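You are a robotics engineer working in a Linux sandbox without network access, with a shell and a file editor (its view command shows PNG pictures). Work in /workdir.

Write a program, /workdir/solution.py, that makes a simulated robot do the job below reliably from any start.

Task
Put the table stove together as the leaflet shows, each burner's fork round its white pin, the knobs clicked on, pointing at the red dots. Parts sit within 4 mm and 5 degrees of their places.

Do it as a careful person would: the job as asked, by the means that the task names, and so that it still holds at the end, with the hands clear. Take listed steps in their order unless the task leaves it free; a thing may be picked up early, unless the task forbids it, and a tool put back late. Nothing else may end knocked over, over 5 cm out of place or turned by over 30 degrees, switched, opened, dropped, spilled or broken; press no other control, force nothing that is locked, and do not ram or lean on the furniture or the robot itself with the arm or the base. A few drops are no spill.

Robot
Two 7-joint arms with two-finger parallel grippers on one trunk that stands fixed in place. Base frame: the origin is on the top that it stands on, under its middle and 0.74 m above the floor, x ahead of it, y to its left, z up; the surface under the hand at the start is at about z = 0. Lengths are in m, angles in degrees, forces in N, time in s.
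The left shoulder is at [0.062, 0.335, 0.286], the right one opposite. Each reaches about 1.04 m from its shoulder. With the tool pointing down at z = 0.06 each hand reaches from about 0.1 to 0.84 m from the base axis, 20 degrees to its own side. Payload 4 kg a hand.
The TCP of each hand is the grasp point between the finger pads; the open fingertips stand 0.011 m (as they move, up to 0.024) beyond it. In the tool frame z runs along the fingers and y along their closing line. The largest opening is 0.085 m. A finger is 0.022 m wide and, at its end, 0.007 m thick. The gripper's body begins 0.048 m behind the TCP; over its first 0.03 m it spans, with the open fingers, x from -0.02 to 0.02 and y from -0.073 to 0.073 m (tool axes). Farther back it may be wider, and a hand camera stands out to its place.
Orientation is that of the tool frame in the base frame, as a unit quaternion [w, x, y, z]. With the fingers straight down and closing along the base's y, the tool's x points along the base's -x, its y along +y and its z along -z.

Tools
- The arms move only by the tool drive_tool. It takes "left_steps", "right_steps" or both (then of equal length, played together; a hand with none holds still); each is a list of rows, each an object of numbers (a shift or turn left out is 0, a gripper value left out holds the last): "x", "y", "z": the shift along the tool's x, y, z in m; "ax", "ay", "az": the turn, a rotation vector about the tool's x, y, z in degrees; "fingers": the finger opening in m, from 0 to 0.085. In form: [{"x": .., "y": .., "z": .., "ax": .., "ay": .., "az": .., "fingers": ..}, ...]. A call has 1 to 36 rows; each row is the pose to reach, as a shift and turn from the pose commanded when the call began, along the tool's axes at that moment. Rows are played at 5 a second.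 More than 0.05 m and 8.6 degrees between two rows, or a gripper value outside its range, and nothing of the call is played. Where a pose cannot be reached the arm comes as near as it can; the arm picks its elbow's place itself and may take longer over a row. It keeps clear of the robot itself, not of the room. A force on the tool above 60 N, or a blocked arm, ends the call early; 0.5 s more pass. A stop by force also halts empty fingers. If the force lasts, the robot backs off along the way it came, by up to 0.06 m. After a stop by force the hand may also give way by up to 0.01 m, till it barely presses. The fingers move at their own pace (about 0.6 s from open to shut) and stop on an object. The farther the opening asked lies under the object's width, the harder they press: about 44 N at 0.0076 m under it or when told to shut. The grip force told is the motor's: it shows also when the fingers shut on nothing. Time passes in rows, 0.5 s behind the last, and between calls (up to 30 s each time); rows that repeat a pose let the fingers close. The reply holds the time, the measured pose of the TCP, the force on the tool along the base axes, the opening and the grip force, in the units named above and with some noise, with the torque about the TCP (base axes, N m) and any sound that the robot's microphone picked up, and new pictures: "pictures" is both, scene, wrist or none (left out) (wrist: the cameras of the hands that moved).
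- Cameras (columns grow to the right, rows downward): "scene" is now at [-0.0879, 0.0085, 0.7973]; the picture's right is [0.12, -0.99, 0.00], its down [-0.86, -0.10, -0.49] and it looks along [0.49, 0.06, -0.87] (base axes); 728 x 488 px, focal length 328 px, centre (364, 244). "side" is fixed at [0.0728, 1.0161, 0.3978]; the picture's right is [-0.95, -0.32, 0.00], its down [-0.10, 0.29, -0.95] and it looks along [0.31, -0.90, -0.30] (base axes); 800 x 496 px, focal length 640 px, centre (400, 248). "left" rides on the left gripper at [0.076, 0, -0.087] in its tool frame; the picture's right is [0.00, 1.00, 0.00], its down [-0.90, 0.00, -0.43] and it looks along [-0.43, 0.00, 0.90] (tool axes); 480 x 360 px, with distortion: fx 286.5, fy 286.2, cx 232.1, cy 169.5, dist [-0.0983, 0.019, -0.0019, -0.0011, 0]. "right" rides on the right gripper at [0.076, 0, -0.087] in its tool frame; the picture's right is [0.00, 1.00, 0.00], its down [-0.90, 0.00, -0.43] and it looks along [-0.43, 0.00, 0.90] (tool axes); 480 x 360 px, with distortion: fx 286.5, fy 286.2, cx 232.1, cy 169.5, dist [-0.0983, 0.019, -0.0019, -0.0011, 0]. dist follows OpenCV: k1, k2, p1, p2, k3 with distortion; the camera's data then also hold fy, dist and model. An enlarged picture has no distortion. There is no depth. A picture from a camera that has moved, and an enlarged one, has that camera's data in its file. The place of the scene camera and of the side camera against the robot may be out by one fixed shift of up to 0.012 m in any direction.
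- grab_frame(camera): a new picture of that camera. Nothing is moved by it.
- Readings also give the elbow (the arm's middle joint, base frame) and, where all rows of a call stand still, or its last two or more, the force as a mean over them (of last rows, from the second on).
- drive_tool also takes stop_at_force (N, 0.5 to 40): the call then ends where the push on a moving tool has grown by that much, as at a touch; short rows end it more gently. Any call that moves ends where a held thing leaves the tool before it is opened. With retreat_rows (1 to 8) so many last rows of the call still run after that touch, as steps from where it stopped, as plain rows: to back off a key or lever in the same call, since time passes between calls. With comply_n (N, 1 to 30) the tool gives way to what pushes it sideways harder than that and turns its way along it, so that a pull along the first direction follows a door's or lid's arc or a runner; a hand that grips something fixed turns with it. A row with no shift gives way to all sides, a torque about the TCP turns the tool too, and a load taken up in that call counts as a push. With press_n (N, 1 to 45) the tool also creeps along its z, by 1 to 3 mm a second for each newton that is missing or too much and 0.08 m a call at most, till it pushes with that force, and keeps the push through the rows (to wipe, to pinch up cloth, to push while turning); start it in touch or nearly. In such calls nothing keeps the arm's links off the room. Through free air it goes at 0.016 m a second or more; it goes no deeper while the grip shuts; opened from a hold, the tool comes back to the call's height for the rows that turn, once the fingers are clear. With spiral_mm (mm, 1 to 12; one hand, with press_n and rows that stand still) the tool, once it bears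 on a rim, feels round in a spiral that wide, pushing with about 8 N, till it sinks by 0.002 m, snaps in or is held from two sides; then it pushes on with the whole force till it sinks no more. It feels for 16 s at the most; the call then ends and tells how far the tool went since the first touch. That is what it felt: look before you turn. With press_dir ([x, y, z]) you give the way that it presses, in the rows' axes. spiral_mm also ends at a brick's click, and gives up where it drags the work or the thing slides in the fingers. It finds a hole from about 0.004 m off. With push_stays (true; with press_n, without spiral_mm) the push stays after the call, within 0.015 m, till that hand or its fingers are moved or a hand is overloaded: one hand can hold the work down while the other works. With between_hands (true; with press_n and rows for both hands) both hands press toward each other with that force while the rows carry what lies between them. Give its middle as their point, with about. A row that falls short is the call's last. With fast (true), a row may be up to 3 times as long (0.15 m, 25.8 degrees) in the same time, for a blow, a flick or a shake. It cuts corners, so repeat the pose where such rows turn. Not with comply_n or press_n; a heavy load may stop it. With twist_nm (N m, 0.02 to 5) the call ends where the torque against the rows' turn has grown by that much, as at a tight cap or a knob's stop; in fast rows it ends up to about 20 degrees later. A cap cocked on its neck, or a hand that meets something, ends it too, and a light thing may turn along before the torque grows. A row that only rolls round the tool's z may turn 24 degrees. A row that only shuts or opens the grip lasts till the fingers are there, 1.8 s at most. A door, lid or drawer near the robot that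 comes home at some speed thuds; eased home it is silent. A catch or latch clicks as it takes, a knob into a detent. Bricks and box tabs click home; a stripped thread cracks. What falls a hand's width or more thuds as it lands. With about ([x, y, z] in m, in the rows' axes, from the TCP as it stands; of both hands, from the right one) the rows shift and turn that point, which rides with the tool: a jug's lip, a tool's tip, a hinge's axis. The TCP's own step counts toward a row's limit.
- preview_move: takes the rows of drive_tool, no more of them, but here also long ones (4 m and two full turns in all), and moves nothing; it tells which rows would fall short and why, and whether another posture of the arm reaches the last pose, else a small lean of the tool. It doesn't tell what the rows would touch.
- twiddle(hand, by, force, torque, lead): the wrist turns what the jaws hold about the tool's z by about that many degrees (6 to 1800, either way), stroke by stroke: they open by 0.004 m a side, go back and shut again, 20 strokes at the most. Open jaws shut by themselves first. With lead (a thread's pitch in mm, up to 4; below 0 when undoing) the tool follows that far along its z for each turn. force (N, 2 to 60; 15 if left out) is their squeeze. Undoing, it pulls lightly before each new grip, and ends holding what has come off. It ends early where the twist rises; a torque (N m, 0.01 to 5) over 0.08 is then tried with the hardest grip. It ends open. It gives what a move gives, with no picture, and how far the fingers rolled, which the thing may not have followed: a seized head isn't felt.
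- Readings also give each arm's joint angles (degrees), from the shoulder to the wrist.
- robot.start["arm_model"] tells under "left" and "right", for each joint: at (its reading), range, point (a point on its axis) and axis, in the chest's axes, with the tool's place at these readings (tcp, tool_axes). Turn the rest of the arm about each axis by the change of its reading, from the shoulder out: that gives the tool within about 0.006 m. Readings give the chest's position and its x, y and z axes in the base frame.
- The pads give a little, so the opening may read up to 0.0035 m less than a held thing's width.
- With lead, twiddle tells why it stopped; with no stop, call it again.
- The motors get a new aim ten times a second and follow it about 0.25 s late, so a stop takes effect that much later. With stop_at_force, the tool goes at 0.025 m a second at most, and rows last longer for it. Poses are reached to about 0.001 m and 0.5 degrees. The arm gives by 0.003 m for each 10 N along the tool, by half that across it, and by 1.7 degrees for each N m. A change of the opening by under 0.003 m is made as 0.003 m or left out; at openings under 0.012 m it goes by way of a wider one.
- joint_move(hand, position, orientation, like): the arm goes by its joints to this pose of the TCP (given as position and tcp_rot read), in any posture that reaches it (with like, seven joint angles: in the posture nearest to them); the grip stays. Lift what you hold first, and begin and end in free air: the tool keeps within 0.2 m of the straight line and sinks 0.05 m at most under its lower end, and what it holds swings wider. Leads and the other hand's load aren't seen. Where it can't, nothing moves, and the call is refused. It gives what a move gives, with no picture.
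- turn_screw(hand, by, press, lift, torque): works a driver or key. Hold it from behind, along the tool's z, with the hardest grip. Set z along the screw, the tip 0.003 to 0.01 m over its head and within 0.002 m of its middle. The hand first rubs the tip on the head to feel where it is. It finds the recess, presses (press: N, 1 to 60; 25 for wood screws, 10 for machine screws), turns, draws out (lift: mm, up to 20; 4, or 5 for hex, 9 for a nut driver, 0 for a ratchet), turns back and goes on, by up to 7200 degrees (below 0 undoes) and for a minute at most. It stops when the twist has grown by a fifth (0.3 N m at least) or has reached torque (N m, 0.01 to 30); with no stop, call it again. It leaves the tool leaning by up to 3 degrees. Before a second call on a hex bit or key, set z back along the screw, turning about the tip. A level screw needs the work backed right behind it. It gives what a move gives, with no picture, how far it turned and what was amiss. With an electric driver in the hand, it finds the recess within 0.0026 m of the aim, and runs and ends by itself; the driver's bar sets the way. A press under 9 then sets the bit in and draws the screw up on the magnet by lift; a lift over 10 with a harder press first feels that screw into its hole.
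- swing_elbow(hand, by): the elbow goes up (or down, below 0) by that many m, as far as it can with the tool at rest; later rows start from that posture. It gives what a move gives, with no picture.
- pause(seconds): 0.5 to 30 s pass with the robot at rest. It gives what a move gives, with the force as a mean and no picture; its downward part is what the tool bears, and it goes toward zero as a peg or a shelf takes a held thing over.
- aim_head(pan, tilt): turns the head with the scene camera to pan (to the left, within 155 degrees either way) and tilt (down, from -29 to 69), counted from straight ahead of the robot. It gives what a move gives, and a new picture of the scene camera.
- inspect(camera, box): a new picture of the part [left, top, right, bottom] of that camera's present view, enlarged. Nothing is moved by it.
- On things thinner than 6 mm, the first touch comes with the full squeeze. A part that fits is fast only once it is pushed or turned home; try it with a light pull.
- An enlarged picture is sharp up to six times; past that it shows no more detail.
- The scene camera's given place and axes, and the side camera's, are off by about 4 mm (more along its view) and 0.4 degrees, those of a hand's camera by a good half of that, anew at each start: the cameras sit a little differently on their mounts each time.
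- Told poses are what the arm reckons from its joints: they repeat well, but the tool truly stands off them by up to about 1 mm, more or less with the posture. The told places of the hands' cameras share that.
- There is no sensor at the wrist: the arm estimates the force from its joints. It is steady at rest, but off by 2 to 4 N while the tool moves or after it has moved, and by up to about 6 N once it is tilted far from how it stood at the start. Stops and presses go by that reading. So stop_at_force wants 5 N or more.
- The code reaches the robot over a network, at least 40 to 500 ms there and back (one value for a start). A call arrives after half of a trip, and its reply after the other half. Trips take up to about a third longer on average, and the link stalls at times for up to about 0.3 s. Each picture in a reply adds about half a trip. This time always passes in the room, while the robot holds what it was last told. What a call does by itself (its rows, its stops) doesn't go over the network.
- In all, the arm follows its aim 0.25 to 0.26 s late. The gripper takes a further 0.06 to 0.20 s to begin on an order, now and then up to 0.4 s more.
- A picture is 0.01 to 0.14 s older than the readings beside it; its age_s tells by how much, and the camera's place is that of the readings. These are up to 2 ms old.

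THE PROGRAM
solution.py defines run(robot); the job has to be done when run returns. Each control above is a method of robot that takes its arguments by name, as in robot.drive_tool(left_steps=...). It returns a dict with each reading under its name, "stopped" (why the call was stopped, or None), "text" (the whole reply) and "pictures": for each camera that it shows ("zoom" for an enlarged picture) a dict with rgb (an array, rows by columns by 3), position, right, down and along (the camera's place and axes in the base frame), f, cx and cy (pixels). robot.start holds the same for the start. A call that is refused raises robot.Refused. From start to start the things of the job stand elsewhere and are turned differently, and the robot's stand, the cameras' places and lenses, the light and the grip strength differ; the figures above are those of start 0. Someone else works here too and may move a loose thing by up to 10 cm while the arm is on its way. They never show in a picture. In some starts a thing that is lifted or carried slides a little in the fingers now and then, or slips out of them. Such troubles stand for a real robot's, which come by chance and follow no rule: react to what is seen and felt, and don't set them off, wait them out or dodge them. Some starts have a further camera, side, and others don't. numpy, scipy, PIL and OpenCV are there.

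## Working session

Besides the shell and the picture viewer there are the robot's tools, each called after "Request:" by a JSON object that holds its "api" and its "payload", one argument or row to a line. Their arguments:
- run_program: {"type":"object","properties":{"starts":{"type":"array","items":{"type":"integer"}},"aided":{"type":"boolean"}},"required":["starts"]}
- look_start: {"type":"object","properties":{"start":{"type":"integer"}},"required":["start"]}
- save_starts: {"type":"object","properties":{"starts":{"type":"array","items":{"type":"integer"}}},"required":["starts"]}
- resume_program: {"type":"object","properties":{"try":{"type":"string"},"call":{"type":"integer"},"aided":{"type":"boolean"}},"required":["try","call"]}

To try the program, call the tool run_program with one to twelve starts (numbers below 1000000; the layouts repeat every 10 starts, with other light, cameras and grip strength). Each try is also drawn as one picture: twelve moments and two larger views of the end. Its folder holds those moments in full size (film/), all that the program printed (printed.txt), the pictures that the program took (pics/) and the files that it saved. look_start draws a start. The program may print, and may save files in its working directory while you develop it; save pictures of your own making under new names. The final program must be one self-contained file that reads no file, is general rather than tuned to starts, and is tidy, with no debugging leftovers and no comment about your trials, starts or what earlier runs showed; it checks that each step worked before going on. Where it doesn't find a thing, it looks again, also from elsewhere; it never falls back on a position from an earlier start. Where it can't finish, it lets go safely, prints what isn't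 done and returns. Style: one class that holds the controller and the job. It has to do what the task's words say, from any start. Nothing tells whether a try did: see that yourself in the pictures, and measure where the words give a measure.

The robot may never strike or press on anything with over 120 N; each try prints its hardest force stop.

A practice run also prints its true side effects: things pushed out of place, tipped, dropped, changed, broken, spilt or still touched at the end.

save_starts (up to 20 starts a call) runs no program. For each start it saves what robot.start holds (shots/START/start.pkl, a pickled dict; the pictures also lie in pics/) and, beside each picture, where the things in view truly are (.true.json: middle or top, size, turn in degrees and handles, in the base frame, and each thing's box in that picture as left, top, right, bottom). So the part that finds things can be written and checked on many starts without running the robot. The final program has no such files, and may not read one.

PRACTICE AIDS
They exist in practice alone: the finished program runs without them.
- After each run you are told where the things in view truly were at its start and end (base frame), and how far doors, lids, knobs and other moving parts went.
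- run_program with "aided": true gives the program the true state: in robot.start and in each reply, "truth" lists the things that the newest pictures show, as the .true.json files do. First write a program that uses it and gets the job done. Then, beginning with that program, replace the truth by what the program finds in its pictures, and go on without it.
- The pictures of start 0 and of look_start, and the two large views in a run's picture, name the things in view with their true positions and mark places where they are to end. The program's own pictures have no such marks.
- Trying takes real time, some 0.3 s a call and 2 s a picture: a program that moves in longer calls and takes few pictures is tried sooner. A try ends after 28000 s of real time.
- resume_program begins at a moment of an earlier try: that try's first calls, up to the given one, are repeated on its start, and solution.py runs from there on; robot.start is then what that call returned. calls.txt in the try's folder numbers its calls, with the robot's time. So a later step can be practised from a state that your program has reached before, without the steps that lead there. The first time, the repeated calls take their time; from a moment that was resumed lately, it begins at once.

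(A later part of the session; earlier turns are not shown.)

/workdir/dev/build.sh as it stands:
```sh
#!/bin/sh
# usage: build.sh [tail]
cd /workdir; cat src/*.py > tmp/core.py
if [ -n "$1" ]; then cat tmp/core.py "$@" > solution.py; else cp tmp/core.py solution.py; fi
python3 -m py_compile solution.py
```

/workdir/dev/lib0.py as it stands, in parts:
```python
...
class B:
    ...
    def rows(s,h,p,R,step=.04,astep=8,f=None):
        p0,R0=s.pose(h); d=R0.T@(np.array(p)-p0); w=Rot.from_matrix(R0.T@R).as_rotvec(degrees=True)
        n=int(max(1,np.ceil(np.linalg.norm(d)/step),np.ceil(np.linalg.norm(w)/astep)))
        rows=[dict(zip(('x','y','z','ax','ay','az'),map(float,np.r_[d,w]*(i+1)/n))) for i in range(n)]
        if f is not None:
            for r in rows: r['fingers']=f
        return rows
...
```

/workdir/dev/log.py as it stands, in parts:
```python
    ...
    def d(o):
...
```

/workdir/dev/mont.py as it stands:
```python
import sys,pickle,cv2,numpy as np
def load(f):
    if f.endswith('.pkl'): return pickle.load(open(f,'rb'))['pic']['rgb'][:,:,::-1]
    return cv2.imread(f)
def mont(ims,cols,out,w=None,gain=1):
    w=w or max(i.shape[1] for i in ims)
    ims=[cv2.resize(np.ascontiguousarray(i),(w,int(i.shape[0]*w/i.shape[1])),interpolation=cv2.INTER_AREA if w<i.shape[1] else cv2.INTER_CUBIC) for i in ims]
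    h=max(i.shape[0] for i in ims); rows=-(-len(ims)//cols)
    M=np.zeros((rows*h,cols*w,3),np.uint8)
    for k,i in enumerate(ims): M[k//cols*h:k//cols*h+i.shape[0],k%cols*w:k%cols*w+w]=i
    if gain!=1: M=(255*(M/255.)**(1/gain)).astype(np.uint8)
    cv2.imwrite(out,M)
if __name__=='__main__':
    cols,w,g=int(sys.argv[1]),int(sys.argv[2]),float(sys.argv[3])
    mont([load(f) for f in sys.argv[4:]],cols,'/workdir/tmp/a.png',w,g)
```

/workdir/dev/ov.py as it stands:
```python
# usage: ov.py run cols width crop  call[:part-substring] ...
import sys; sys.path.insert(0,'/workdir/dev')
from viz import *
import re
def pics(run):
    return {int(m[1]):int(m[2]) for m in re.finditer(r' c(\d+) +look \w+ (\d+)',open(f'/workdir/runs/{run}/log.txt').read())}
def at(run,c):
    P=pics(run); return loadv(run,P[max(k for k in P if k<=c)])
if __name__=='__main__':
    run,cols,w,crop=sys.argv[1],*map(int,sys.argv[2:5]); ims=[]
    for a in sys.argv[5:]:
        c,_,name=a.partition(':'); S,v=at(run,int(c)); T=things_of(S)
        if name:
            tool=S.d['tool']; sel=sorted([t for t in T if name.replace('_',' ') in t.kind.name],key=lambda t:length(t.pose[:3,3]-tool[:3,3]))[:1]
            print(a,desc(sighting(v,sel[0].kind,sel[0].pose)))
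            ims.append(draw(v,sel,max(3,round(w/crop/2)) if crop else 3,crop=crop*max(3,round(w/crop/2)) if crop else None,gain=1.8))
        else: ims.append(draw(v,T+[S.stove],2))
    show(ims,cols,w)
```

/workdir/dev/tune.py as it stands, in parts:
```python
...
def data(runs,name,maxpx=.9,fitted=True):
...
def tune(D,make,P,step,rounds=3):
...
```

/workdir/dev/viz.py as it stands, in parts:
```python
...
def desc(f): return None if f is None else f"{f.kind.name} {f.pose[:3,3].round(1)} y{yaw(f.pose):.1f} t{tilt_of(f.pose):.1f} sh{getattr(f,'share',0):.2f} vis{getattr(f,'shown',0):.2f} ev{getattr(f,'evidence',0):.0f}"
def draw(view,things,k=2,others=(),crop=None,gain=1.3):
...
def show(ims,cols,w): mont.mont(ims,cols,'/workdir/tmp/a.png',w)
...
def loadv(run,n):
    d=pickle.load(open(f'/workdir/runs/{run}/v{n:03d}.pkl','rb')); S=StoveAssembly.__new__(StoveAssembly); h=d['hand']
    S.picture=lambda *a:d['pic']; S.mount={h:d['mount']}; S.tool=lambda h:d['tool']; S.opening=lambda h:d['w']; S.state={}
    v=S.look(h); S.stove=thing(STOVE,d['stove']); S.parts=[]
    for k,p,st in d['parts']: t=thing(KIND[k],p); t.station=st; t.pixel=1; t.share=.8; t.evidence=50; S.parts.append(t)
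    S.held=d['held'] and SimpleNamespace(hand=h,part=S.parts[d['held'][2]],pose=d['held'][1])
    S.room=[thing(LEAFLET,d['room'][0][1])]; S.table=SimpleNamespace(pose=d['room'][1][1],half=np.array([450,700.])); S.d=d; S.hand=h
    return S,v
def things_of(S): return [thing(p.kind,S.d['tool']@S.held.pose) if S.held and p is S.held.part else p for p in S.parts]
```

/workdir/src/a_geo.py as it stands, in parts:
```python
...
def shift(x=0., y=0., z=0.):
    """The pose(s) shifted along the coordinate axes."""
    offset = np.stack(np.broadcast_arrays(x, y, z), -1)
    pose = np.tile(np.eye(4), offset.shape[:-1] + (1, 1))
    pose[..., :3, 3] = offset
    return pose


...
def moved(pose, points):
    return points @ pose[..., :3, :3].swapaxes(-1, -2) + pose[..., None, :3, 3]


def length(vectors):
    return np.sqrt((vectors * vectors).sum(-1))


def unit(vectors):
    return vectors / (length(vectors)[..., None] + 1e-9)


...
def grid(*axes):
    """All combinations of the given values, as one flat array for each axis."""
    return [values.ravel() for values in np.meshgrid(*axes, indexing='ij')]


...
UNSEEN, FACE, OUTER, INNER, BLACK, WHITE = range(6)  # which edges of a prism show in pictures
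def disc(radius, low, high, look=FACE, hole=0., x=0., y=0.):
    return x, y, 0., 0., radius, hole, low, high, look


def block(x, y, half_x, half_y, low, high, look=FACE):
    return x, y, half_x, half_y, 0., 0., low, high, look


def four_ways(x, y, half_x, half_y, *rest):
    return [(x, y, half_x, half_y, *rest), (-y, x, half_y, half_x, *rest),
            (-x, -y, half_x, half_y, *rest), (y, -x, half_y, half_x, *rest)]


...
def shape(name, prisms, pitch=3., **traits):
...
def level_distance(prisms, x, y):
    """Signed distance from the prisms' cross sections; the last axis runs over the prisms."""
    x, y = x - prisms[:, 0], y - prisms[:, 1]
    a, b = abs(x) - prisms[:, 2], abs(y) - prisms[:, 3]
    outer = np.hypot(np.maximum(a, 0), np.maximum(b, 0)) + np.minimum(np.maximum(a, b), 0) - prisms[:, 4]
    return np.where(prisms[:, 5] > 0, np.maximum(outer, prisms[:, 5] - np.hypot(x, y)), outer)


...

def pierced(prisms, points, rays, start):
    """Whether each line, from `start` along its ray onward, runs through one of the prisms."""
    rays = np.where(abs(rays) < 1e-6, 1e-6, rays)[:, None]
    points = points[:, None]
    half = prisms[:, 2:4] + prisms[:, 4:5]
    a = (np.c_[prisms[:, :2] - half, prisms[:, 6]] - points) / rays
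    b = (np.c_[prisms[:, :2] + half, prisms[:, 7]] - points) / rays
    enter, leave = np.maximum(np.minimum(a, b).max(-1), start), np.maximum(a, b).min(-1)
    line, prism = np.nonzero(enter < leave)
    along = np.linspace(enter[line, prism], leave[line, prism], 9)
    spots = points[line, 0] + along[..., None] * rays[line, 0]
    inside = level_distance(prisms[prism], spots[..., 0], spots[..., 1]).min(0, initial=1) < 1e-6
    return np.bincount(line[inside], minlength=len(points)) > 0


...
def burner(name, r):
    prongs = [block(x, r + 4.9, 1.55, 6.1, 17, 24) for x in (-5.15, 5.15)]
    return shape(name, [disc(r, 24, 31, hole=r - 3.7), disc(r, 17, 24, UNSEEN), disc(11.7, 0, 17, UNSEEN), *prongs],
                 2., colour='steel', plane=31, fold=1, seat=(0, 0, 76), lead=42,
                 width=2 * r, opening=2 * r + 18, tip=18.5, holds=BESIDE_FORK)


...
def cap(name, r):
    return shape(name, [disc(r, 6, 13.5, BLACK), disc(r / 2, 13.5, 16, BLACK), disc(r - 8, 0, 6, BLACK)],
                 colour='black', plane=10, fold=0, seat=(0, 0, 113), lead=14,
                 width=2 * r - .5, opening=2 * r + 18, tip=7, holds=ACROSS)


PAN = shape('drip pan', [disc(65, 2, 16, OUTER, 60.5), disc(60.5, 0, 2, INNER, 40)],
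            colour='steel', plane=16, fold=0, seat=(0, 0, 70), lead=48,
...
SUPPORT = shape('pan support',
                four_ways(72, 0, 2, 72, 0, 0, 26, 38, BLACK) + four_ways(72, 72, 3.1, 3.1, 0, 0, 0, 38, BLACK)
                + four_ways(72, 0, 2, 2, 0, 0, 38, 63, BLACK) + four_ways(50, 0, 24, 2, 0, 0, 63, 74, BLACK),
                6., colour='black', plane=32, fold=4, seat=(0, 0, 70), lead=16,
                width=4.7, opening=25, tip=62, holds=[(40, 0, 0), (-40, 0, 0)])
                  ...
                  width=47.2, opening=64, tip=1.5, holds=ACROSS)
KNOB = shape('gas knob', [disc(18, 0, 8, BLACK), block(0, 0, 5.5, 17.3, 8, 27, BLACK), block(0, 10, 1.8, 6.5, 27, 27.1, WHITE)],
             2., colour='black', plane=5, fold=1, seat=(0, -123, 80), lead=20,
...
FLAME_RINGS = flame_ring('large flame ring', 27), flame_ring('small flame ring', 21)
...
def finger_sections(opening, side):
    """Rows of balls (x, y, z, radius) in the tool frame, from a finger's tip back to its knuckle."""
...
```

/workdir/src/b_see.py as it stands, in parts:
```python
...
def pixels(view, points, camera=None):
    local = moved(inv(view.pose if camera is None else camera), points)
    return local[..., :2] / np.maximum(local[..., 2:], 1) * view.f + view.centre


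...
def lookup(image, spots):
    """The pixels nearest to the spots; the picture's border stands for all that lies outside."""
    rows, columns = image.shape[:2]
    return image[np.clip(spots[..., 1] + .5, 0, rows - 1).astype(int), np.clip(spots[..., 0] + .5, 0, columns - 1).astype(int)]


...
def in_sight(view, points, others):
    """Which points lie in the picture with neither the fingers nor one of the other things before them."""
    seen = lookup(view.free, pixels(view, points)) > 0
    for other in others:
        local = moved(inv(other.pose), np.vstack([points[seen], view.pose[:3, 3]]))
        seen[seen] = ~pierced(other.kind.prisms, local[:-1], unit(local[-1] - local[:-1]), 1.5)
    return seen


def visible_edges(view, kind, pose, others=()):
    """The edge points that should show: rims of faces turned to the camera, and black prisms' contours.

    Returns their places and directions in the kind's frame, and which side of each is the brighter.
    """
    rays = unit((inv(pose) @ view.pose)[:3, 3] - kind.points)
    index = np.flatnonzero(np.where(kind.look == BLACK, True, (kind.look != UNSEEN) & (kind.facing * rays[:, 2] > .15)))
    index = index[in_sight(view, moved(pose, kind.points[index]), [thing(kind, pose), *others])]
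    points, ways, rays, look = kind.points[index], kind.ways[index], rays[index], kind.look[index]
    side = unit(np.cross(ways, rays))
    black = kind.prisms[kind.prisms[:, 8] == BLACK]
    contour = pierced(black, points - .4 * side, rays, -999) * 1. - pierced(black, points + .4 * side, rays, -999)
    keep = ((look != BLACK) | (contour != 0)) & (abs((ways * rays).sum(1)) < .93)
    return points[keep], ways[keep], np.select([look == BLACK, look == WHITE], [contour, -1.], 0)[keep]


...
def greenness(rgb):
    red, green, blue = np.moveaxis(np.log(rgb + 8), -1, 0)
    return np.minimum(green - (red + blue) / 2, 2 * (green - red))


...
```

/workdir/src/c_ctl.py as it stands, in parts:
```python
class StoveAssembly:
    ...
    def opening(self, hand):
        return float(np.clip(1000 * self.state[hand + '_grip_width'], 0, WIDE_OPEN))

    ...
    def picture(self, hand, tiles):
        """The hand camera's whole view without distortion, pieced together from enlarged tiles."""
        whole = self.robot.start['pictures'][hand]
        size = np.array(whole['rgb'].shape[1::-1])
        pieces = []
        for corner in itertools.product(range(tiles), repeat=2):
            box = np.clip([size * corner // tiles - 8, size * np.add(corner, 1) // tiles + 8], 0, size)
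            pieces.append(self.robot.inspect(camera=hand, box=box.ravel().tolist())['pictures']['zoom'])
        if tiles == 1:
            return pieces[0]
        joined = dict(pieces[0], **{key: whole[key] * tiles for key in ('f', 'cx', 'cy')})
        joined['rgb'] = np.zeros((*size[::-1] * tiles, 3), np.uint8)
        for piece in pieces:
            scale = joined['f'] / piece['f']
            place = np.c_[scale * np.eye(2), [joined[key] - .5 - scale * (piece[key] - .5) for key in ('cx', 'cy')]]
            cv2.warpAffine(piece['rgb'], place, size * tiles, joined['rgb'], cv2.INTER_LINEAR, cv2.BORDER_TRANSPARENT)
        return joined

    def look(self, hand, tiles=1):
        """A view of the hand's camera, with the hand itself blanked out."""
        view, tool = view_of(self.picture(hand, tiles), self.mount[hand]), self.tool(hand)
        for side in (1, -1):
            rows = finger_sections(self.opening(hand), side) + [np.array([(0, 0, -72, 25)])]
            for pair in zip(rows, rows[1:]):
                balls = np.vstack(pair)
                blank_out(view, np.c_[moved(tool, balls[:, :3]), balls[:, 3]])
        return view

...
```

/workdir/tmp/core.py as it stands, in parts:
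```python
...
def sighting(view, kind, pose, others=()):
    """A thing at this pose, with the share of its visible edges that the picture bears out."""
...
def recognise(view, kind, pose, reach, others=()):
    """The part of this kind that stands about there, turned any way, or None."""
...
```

```bash
cd /workdir; cat > tmp/u3.py <<'E'
import sys; sys.path.insert(0,'/workdir/dev')
from tune import *
w=sys.argv[1]
D=data(['011_start0'],{'burner':'e burner','b2':'l burner'}.get(w,w),1.0); D=[d for d in D if 'cap' not in d.name or w=='cap'][:30]; print(w,len(D),[(d.tag[3:],d.st) for d in D])
if w=='pan':
    D=[d for d in D if d.name=='drip pan' and int(d.tag[4:])<150]
    tune(D,lambda n,r,hi,ri,lo:shape(n,[disc(r,2,hi,OUTER,60.5),disc(60.5,0,lo,INNER,ri)]),dict(r=65,hi=16,ri=40,lo=2),dict(hi=.5,lo=.5))
if w in('burner','b2'):
    D=[d for d in D if int(d.tag[4:])<190]
    R=27 if w=='burner' else 21
    tune(D,lambda n,r,hi,wall,px,pw,end,ph,pl:shape(n,[disc(r,24,hi,hole=r-wall),disc(r,17,24,UNSEEN),*[block(x,(r+end-2)/2+r/2,pw,(end+2)/2,pl,ph) for x in (-px,px)]],2.),dict(r=R,hi=31,wall=3.7,px=5.15,pw=1.55,end=11,ph=24,pl=17),dict(hi=.5,ph=.5,pl=.5))
if w=='flame':
    D=[d for d in D if int(d.tag[4:])<246]
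    tune(D,lambda n,dr,hi,wall:shape(n,[disc((27 if 'large' in n else 21)+dr,12,hi,hole=(27 if 'large' in n else 21)+dr-wall)]),dict(dr=0,hi=19,wall=4.7),dict(hi=.5))
if w=='knob ring':
    tune(D,lambda n,r,hi,ri:shape(n,[disc(r,0,hi,hole=ri)],2.),dict(r=23.4,hi=9,ri=11.2),dict(hi=.5))
if w=='gas':
    tune(D,lambda n,r,lo,hi,bx,by,top,my,ml,mw:shape(n,[disc(r,lo,hi,BLACK),block(0,0,bx,by,hi,top,BLACK),block(0,my,mw,ml,top,top+.1,WHITE)],2.),dict(r=18,lo=0,hi=8,bx=5.5,by=17.3,top=27,my=10,ml=6.5,mw=1.8),dict(hi=.5,lo=.5,top=.5))
E
(for w in pan burner b2; do python3 tmp/u3.py $w; done > tmp/u1.out 2>&1) & for w in flame "knob ring" gas; do python3 tmp/u3.py "$w"; done; wait; cat tmp/u1.out
```

```text
flame 16 [('c123', None), ('c172', None), ('c191', None), ('c192', None), ('c194', None), ('c209', 0), ('c215', None), ('c216', None), ('c225', None), ('c226', None), ('c228', None), ('c236', 0), ('c238', 0), ('c243', 1), ('c266', 1), ('c318', 1)]
share 0.847 low [0.71, 0.73, 0.78, 0.78, 0.79] {'dr': 0, 'hi': 19, 'wall': 4.7}
share 0.847 low [0.71, 0.73, 0.78, 0.78, 0.79] {'dr': 0, 'hi': 19, 'wall': 4.7}
share 0.847 low [0.71, 0.73, 0.78, 0.78, 0.79] {'dr': 0, 'hi': 19, 'wall': 4.7}
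knob ring 26 [('c63', None), ('c94', None), ('c95', None), ('c120', None), ('c121', None), ('c123', None), ('c169', None), ('c170', None), ('c172', None), ('c176', None), ('c191', None), ('c192', None), ('c283', None), ('c309', None), ('c311', None), ('c313', None), ('c318', None), ('c320', None), ('c359', None), ('c365', None), ('c371', None), ('c377', None), ('c383', None), ('c389', None), ('c395', None), ('c401', None)]
share 0.788 low [0.66, 0.68, 0.71, 0.73, 0.73] {'r': 23.4, 'hi': 9, 'ri': 11.2}
share 0.782 low [0.64, 0.68, 0.7, 0.71, 0.72] {'r': 23.4, 'hi': 9, 'ri': 10.95}
share 0.782 low [0.64, 0.68, 0.7, 0.71, 0.72] {'r': 23.4, 'hi': 9, 'ri': 10.95}
gas 10 [('c148', None), ('c152', None), ('c169', None), ('c170', None), ('c172', None), ('c176', None), ('c215', None), ('c216', None), ('c283', None), ('c301', None)]
share 0.741 low [0.46, 0.48, 0.58, 0.69, 0.75] {'r': 18, 'lo': 0, 'hi': 8, 'bx': 5.5, 'by': 17.3, 'top': 27, 'my': 10, 'ml': 6.5, 'mw': 1.8}
share 0.786 low [0.58, 0.59, 0.62, 0.73, 0.79] {'r': 17.75, 'lo': 0, 'hi': 8, 'bx': 5.25, 'by': 17.05, 'top': 27, 'my': 9.75, 'ml': 7.0, 'mw': 1.8}
share 0.785 low [0.58, 0.58, 0.63, 0.76, 0.8] {'r': 17.75, 'lo': 0, 'hi': 8, 'bx': 5.0, 'by': 17.3, 'top': 27, 'my': 9.75, 'ml': 7.0, 'mw': 1.8}
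pan 30 [('c52', None), ('c63', None), ('c76', None), ('c86', None), ('c94', None), ('c95', None), ('c97', None), ('c114', 0), ('c120', None), ('c121', None), ('c123', None), ('c140', 1), ('c157', 0), ('c159', 0), ('c164', 1), ('c164', 0), ('c179', 1), ('c181', 1), ('c183', 1), ('c188', 1), ('c188', 0), ('c202', 0), ('c204', 0), ('c209', 0), ('c236', 1), ('c236', 0), ('c238', 1), ('c243', 1), ('c259', 0), ('c261', 0)]
share 0.923 low [0.71, 0.84, 0.86, 0.94, 0.98] {'r': 65, 'hi': 16, 'ri': 40, 'lo': 2}
share 0.954 low [0.8, 0.87, 0.96, 0.98, 0.99] {'r': 65, 'hi': 16, 'ri': 40.25, 'lo': 2.5}
share 0.954 low [0.8, 0.87, 0.96, 0.98, 0.99] {'r': 65, 'hi': 16, 'ri': 40.25, 'lo': 2.5}
burner 5 [('c145', None), ('c146', None), ('c148', None), ('c164', 0), ('c188', 0)]
share 0.901 low [0.76, 0.82, 0.97, 0.98, 0.98] {'r': 27, 'hi': 31, 'wall': 3.7, 'px': 5.15, 'pw': 1.55, 'end': 11, 'ph': 24, 'pl': 17}
share 0.899 low [0.77, 0.8, 0.97, 0.97, 0.99] {'r': 27, 'hi': 31, 'wall': 3.7, 'px': 5.15, 'pw': 1.8, 'end': 11.5, 'ph': 24.5, 'pl': 17}
share 0.906 low [0.77, 0.83, 0.98, 0.98, 0.99] {'r': 27, 'hi': 31, 'wall': 3.7, 'px': 5.4, 'pw': 1.55, 'end': 11.25, 'ph': 25.0, 'pl': 17}
b2 5 [('c169', None), ('c170', None), ('c172', None), ('c188', 1), ('c236', 1)]
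share 0.887 low [0.64, 0.96, 0.97, 0.98] {'r': 21, 'hi': 31, 'wall': 3.7, 'px': 5.15, 'pw': 1.55, 'end': 11, 'ph': 24, 'pl': 17}
share 0.883 low [0.63, 0.96, 0.97, 0.98] {'r': 21, 'hi': 31, 'wall': 3.7, 'px': 5.4, 'pw': 1.55, 'end': 11.75, 'ph': 24, 'pl': 17}
share 0.885 low [0.63, 0.96, 0.97, 0.98] {'r': 21, 'hi': 31, 'wall': 3.7, 'px': 5.4, 'pw': 1.55, 'end': 11.75, 'ph': 23.5, 'pl': 17}
```

```bash
cd /workdir; python3 - <<'E'
p='src/a_geo.py'; s=open(p).read()
s=s.replace("[disc(r, 6, 13.5, BLACK), disc(r / 2, 13.5, 16, BLACK), disc(r - 8, 0, 6, BLACK)]","[disc(r + .2, 6, 11), disc(r / 2, 11, 16, UNSEEN), disc(r - 8, 0, 6, UNSEEN)]").replace("colour='black', plane=10","colour='black', plane=11")
s=s.replace("0, 0, 26, 38, BLACK) + four_ways(72, 72, 3.1, 3.1, 0, 0, 0, 38, BLACK)","0, 0, 28, 40, BLACK) + four_ways(72, 72, 2.1, 2.1, 0, 0, 0, 40, BLACK)").replace("0, 0, 38, 63, BLACK) + four_ways(50, 0, 24, 2, 0, 0, 63, 74, BLACK)","0, 0, 40, 63.5, BLACK) + four_ways(50, 0, 24, 2.1, 0, 0, 63.5, 74, BLACK)").replace("plane=32","plane=34")
s=s.replace("disc(60.5, 0, 2, INNER, 40)","disc(60.5, 0, 2.3, INNER, 40.2)").replace("block(x, r + 4.9, 1.55, 6.1, 17, 24) for x in (-5.15, 5.15)","block(x, r + 5.1, 1.6, 6.3, 17, 24.2) for x in (-5.3, 5.3)")
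s=s.replace("disc(18, 0, 8, BLACK), block(0, 0, 5.5, 17.3, 8, 27, BLACK), block(0, 10, 1.8, 6.5, 27, 27.1, WHITE)","disc(17.8, 0, 8, BLACK), block(0, 0, 5.3, 17.2, 8, 27, BLACK), block(0, 9.8, 1.8, 6.9, 27, 27.1, WHITE)")
open(p,'w').write(s)
E
dev/build.sh dev/log.py;  python3 dev/ov.py 011_start0 5 390 45 148:knob 172:gas 216:gas 301:gas 170:gas 123:knob_ring 192:knob_ring 359:knob_ring 194:large_flame 228:small_flame 254:large_burner_cap 272:small_burner_cap 305:small_burner_cap 313:small_burner_cap 183:small_burner
```

```text
148:knob gas knob [196.8 469.3   0. ] y-128.7 t0.0 sh0.73 vis1.00 ev50
172:gas gas knob [ 390.  -453.3    0. ] y48.9 t0.0 sh0.88 vis0.92 ev60
216:gas gas knob [ 390.  -453.3    0. ] y48.9 t0.0 sh0.40 vis0.92 ev-7
301:gas gas knob [ 390.4 -453.6    0. ] y49.0 t0.0 sh0.55 vis0.72 ev10
170:gas gas knob [ 390.  -453.3    0. ] y48.9 t0.0 sh0.91 vis1.00 ev74
123:knob_ring knob ring [406.3 199.1   0. ] y0.0 t0.0 sh0.80 vis0.91 ev64
192:knob_ring knob ring [406.3 199.1   0. ] y0.0 t0.0 sh0.82 vis0.58 ev43
359:knob_ring knob ring [406.3 199.1   0. ] y0.0 t0.0 sh0.69 vis1.00 ev52
194:large_flame large flame ring [224.9 194.2   0. ] y0.0 t0.0 sh0.85 vis1.00 ev123
228:small_flame small flame ring [ 164.3 -405.1    0. ] y0.0 t0.0 sh0.70 vis1.00 ev58
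254:large_burner_cap large burner cap [652.8 468.1  -0.2] y-0.2 t0.3 sh0.17 vis0.88 ev-38
272:small_burner_cap small burner cap [ 573.2 -460.6    0. ] y0.0 t0.0 sh0.76 vis1.00 ev43
305:small_burner_cap small burner cap [ 573. -460.   -0.] y0.1 t0.0 sh0.29 vis0.88 ev-16
313:small_burner_cap small burner cap [408.3  42.5 126.6] y36.5 t0.0 sh0.11 vis0.90 ev-35
183:small_burner small burner [407.9  42.7 118. ] y6.2 t0.3 sh0.75 vis0.89 ev65
```

View /workdir/tmp/a.png

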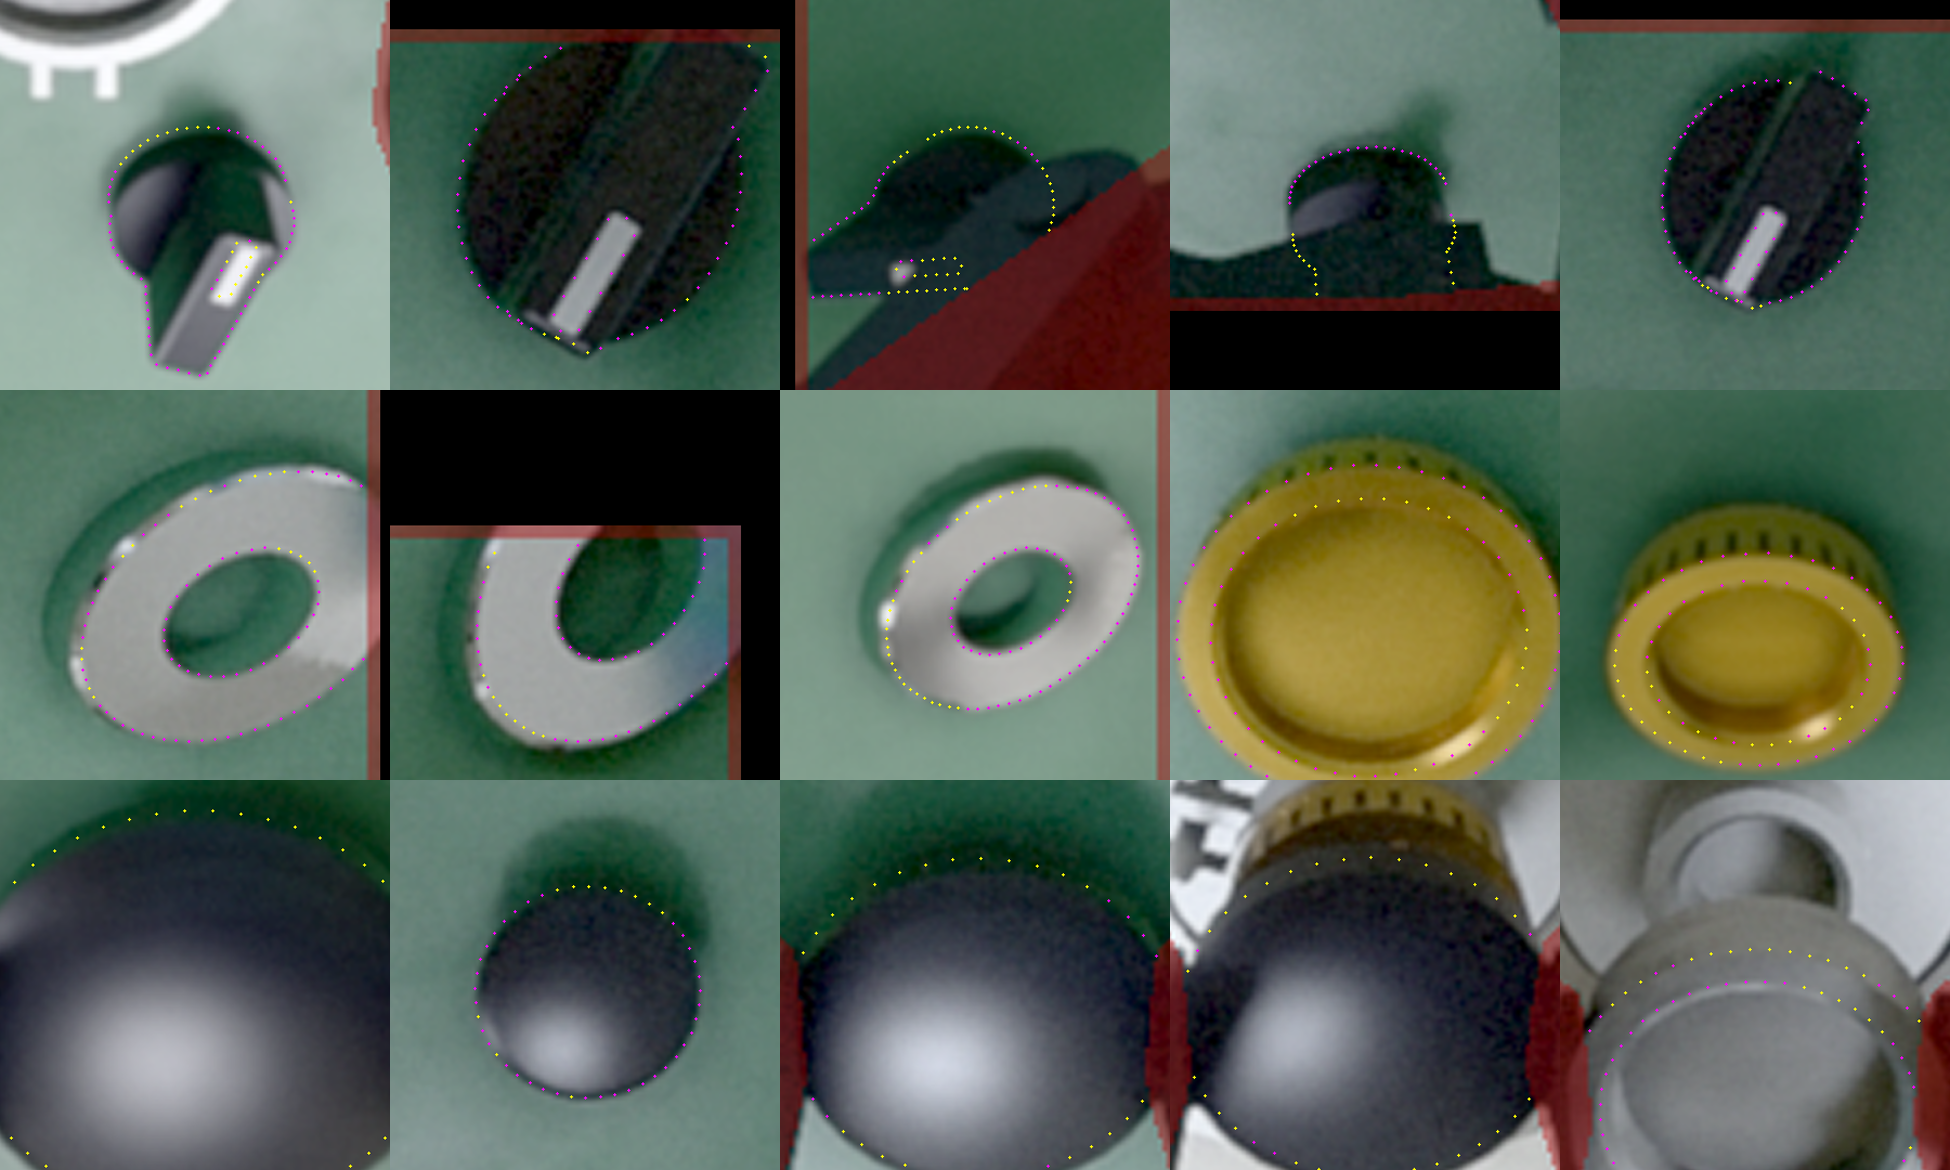

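```bash
cd /workdir; cat > tmp/u4.py <<'E'
import sys; sys.path.insert(0,'/workdir/dev')
from viz import *
from ov import *
ims=[]
P=shift(224.9,194.2)
for c in (30,40,52,70,76,81,86,91):
    S,v=at('011_start0',c); oth=[S.stove]+S.room
    f=sighting(v,FLAME_RINGS[0],P,oth); g=recognise(v,FLAME_RINGS[0],P,3,oth)
    print(c,desc(f),getattr(f,'pixel',0),desc(g))
    if c in (30,40): ims.append(draw(v,[f],1))
for c in (215,216): 
    S,v=at('011_start0',c); ims.append(draw(v,things_of(S),2))
show(ims,2,900)
E
python3 tmp/u4.py
```

```text
30 large flame ring [224.9 194.2   0. ] y0.0 t0.0 sh0.00 vis0.00 ev-7 0 None
40 large flame ring [224.9 194.2   0. ] y0.0 t0.0 sh0.65 vis1.00 ev60 0.6680822008998895 None
52 large flame ring [224.9 194.2   0. ] y0.0 t0.0 sh0.00 vis0.00 ev-0 0 None
70 large flame ring [224.9 194.2   0. ] y0.0 t0.0 sh0.14 vis1.00 ev-96 0.8612361178967525 None
76 large flame ring [224.9 194.2   0. ] y0.0 t0.0 sh0.00 vis0.00 ev-0 0 None
81 large flame ring [224.9 194.2   0. ] y0.0 t0.0 sh0.00 vis0.00 ev-0 0 None
86 large flame ring [224.9 194.2   0. ] y0.0 t0.0 sh0.00 vis0.00 ev-0 0 None
91 large flame ring [224.9 194.2   0. ] y0.0 t0.0 sh0.00 vis0.00 ev-0 0 None
```

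View /workdir/tmp/a.png

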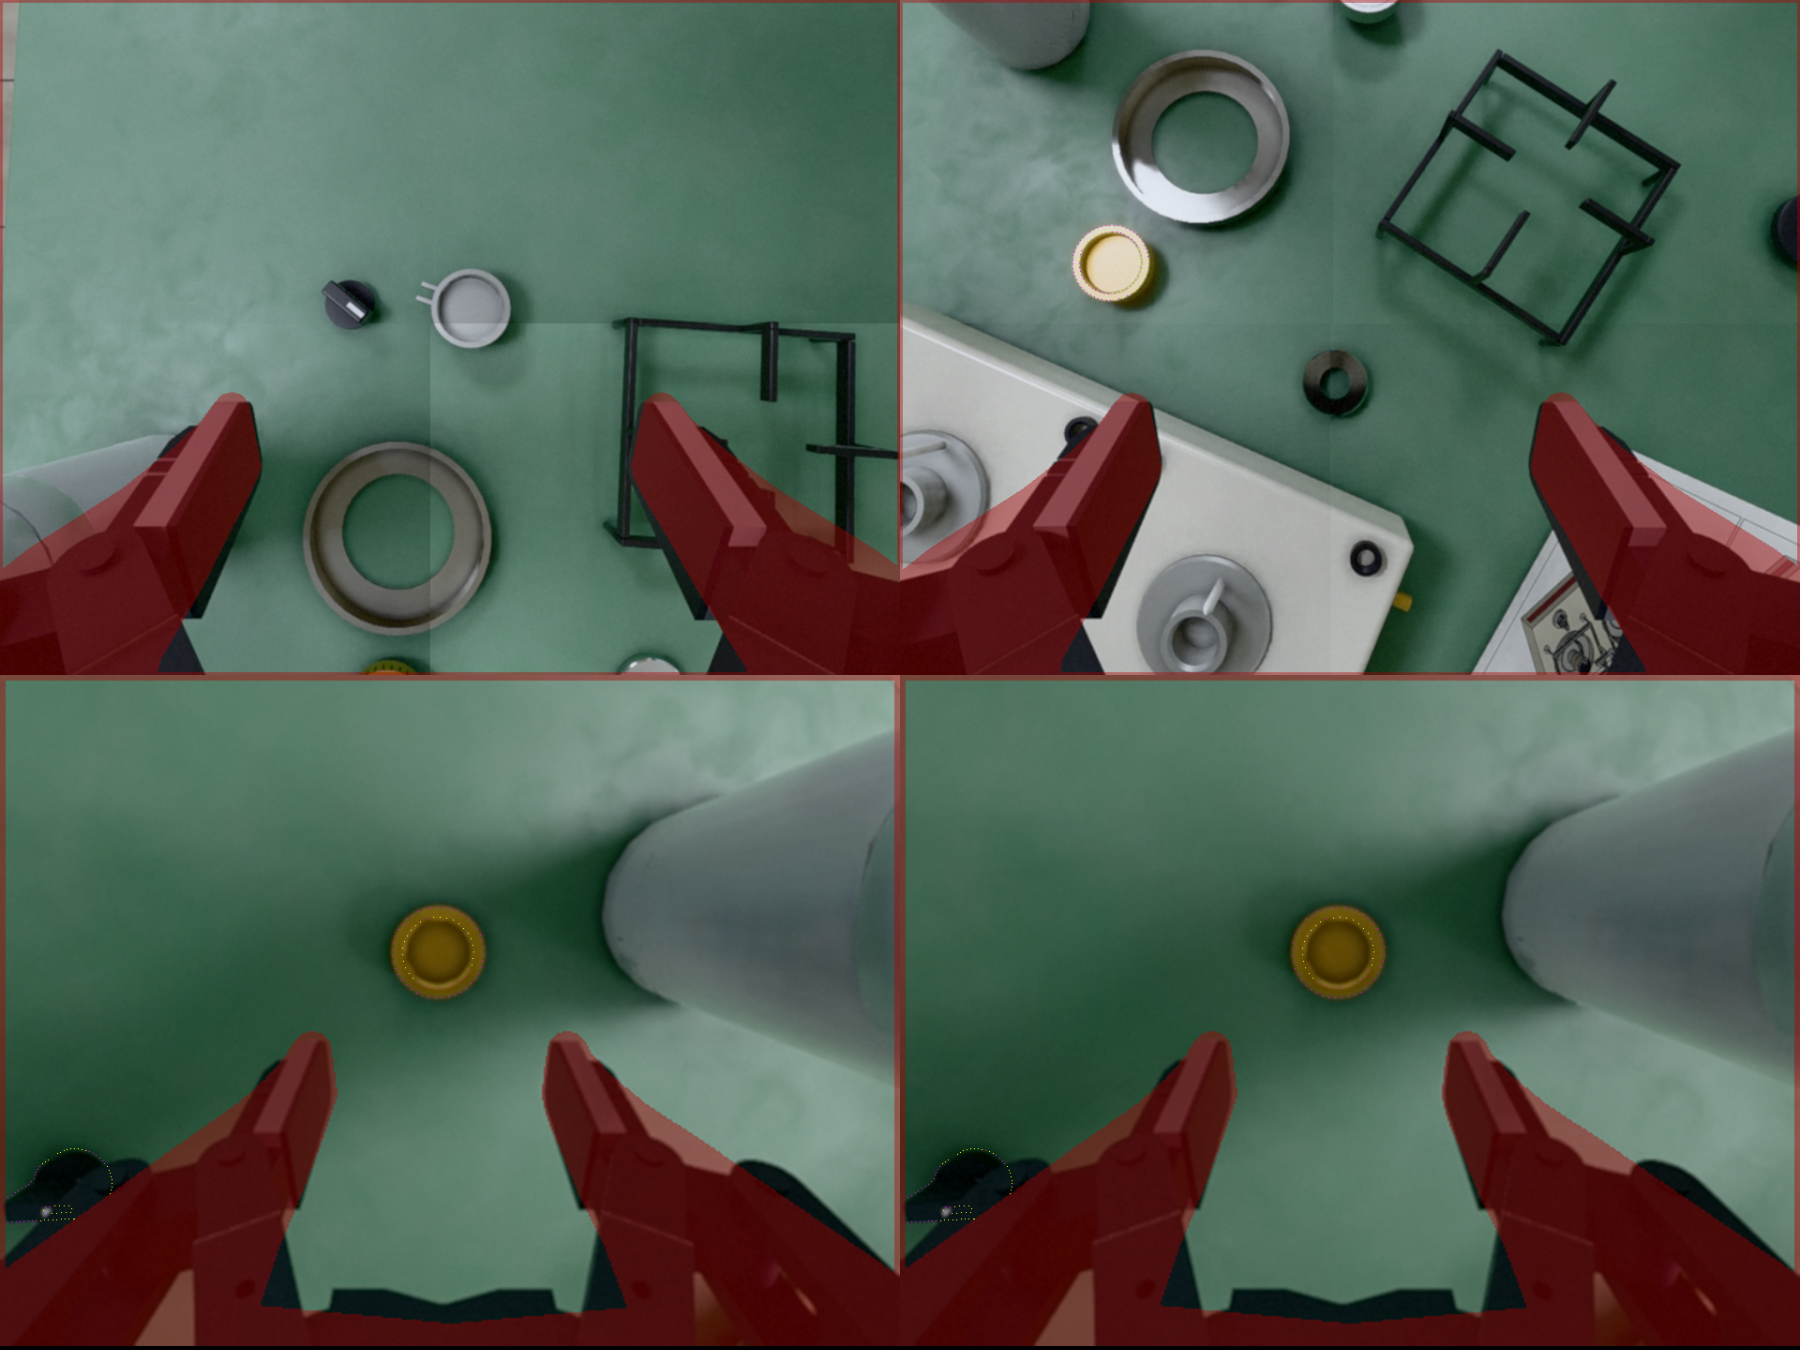

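```bash
cd /workdir; python3 - <<'E'
p='src/a_geo.py'; s=open(p).read()
s=s.replace('''def pierced(prisms, points, rays, start):
    """Whether each line, from `start` along its ray onward, runs through one of the prisms."""''','''def pierced(prisms, points, rays, start=-999., end=999.):
    """Whether each line, between `start` and `end` along its ray, runs through one of the prisms."""''')
s=s.replace("np.maximum(np.minimum(a, b).max(-1), start), np.maximum(a, b).min(-1)","np.maximum(np.minimum(a, b).max(-1), start), np.minimum(np.maximum(a, b).min(-1), end)")
open(p,'w').write(s)
p='src/b_see.py'; s=open(p).read()
s=s.replace("        seen[seen] = ~pierced(other.kind.prisms, local[:-1], unit(local[-1] - local[:-1]), 1.5)","        rays = local[-1] - local[:-1]\n        seen[seen] = ~pierced(other.kind.prisms, local[:-1], unit(rays), 1.5, length(rays)[:, None])")
s=s.replace(", rays, -999)",", rays)")
open(p,'w').write(s)
p='src/c_ctl.py'; s=open(p).read()
s=s.replace('''            rows = finger_sections(self.opening(hand), side) + [np.array([(0, 0, -72, 25)])]
            for pair in zip(rows, rows[1:]):
                balls = np.vstack(pair)
''','''            *rows, knuckle = finger_sections(self.opening(hand), side)
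            rows.append(np.vstack([knuckle + (3, 0, 3, 2), (0, 0, -72, 27)]))
            for pair in zip(rows, rows[1:]):
                balls = np.vstack(pair)
''')
a=s.index("        joined['rgb'] = np.zeros"); b=s.index("        return joined")
s=s[:a]+'''        total, weight = 0, 1e-6
        for piece in pieces:
            scale = joined['f'] / piece['f']
            place = np.c_[scale * np.eye(2), [joined[key] - .5 - scale * (piece[key] - .5) for key in ('cx', 'cy')]]
            inside = np.pad(np.ones(np.subtract(piece['rgb'].shape[:2], 2), np.uint8), 1)
            fade = cv2.warpAffine(cv2.distanceTransform(inside, cv2.DIST_C, 3), place, size * tiles)[..., None]
            total, weight = total + fade * cv2.warpAffine(piece['rgb'], place, size * tiles), weight + fade
        joined['rgb'] = (total / weight).round().astype(np.uint8)
'''+s[b:]
s=s.replace("tiles - 8,","tiles - 12,").replace("tiles + 8]","tiles + 12]")
open(p,'w').write(s)
E
dev/build.sh dev/log.py
cat > tmp/u5.py <<'E'
import sys; sys.path.insert(0,'/workdir/dev')
from viz import *
from ov import *
import collections
R=collections.defaultdict(list)
for run in sys.argv[1:]:
  for c,n in pics(run).items():
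    S,v=loadv(run,n); T=things_of(S)
    for t,p in zip(T,S.parts):
        if p.station is not None or t is not p: continue
        oth=[o for o in T if o is not t]+[S.stove]+S.room
        f=sighting(v,t.kind,t.pose,oth)
        if f.shown>.7 and f.pixel<1.3 and f.share>.45:
            kind=t.kind
            x, y = grid(*[np.linspace(-kind.radius, kind.radius, 31)] * 2)
            inside = level_distance(kind.prisms, x[:, None], y[:, None]) < -1.2
            top = np.where(inside, kind.prisms[:, 7], 0).max(1)
            spots = pixels(v, moved(t.pose, np.c_[x, y, top][inside.any(1)]))
            col = lookup(v.rgb, spots)[lookup(v.free, spots) > 0]
            if len(col)>5: R[kind.name].append((np.median((col[:,0]-col[:,2])/(col[:,0]+col[:,2]+20)),np.percentile(col.mean(1),25)/np.median(v.rgb[::8,::8]),np.median(greenness(col))))
for k,a in R.items(): a=np.array(a); print(k,len(a),*[np.percentile(a[:,i],[0,10,90,100]).round(2).tolist() for i in range(3)])
ims=[draw(at('011_start0',c)[1],[],1) for c in (40,216,334,346)]; show(ims,2,600)
E
python3 tmp/u5.py 011_start0
```

```text
drip pan 10 [-0.03, -0.02, 0.07, 0.09] [0.68, 0.7, 2.24, 2.63] [-0.09, -0.06, 0.0, 0.0]
small burner 4 [-0.05, -0.05, -0.03, -0.03] [1.65, 2.01, 3.04, 3.07] [-0.01, -0.01, 0.01, 0.01]
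small flame ring 9 [0.66, 0.68, 0.74, 0.74] [0.49, 0.54, 0.84, 0.85] [-0.61, -0.6, -0.52, -0.5]
gas knob 19 [-0.13, -0.12, -0.04, -0.03] [0.04, 0.05, 0.46, 1.11] [-0.03, -0.03, 0.01, 0.1]
pan support 23 [-0.09, -0.09, -0.06, -0.06] [0.12, 0.18, 0.48, 0.63] [-0.04, -0.02, 0.03, 0.07]
knob ring 38 [-0.0, 0.01, 0.04, 0.05] [0.66, 0.8, 1.6, 1.8] [-0.03, -0.03, 0.03, 0.03]
large burner cap 3 [-0.13, -0.12, -0.08, -0.08] [0.15, 0.15, 0.16, 0.17] [-0.05, -0.05, -0.04, -0.04]
large burner 3 [-0.02, -0.02, -0.02, -0.02] [2.53, 2.53, 2.89, 2.98] [-0.01, -0.01, -0.01, -0.01]
large flame ring 3 [0.6, 0.6, 0.68, 0.7] [0.67, 0.72, 0.94, 0.94] [-0.5, -0.49, -0.46, -0.46]
small burner cap 6 [-0.14, -0.14, -0.12, -0.12] [0.17, 0.17, 0.18, 0.19] [-0.04, -0.04, -0.03, -0.03]
```

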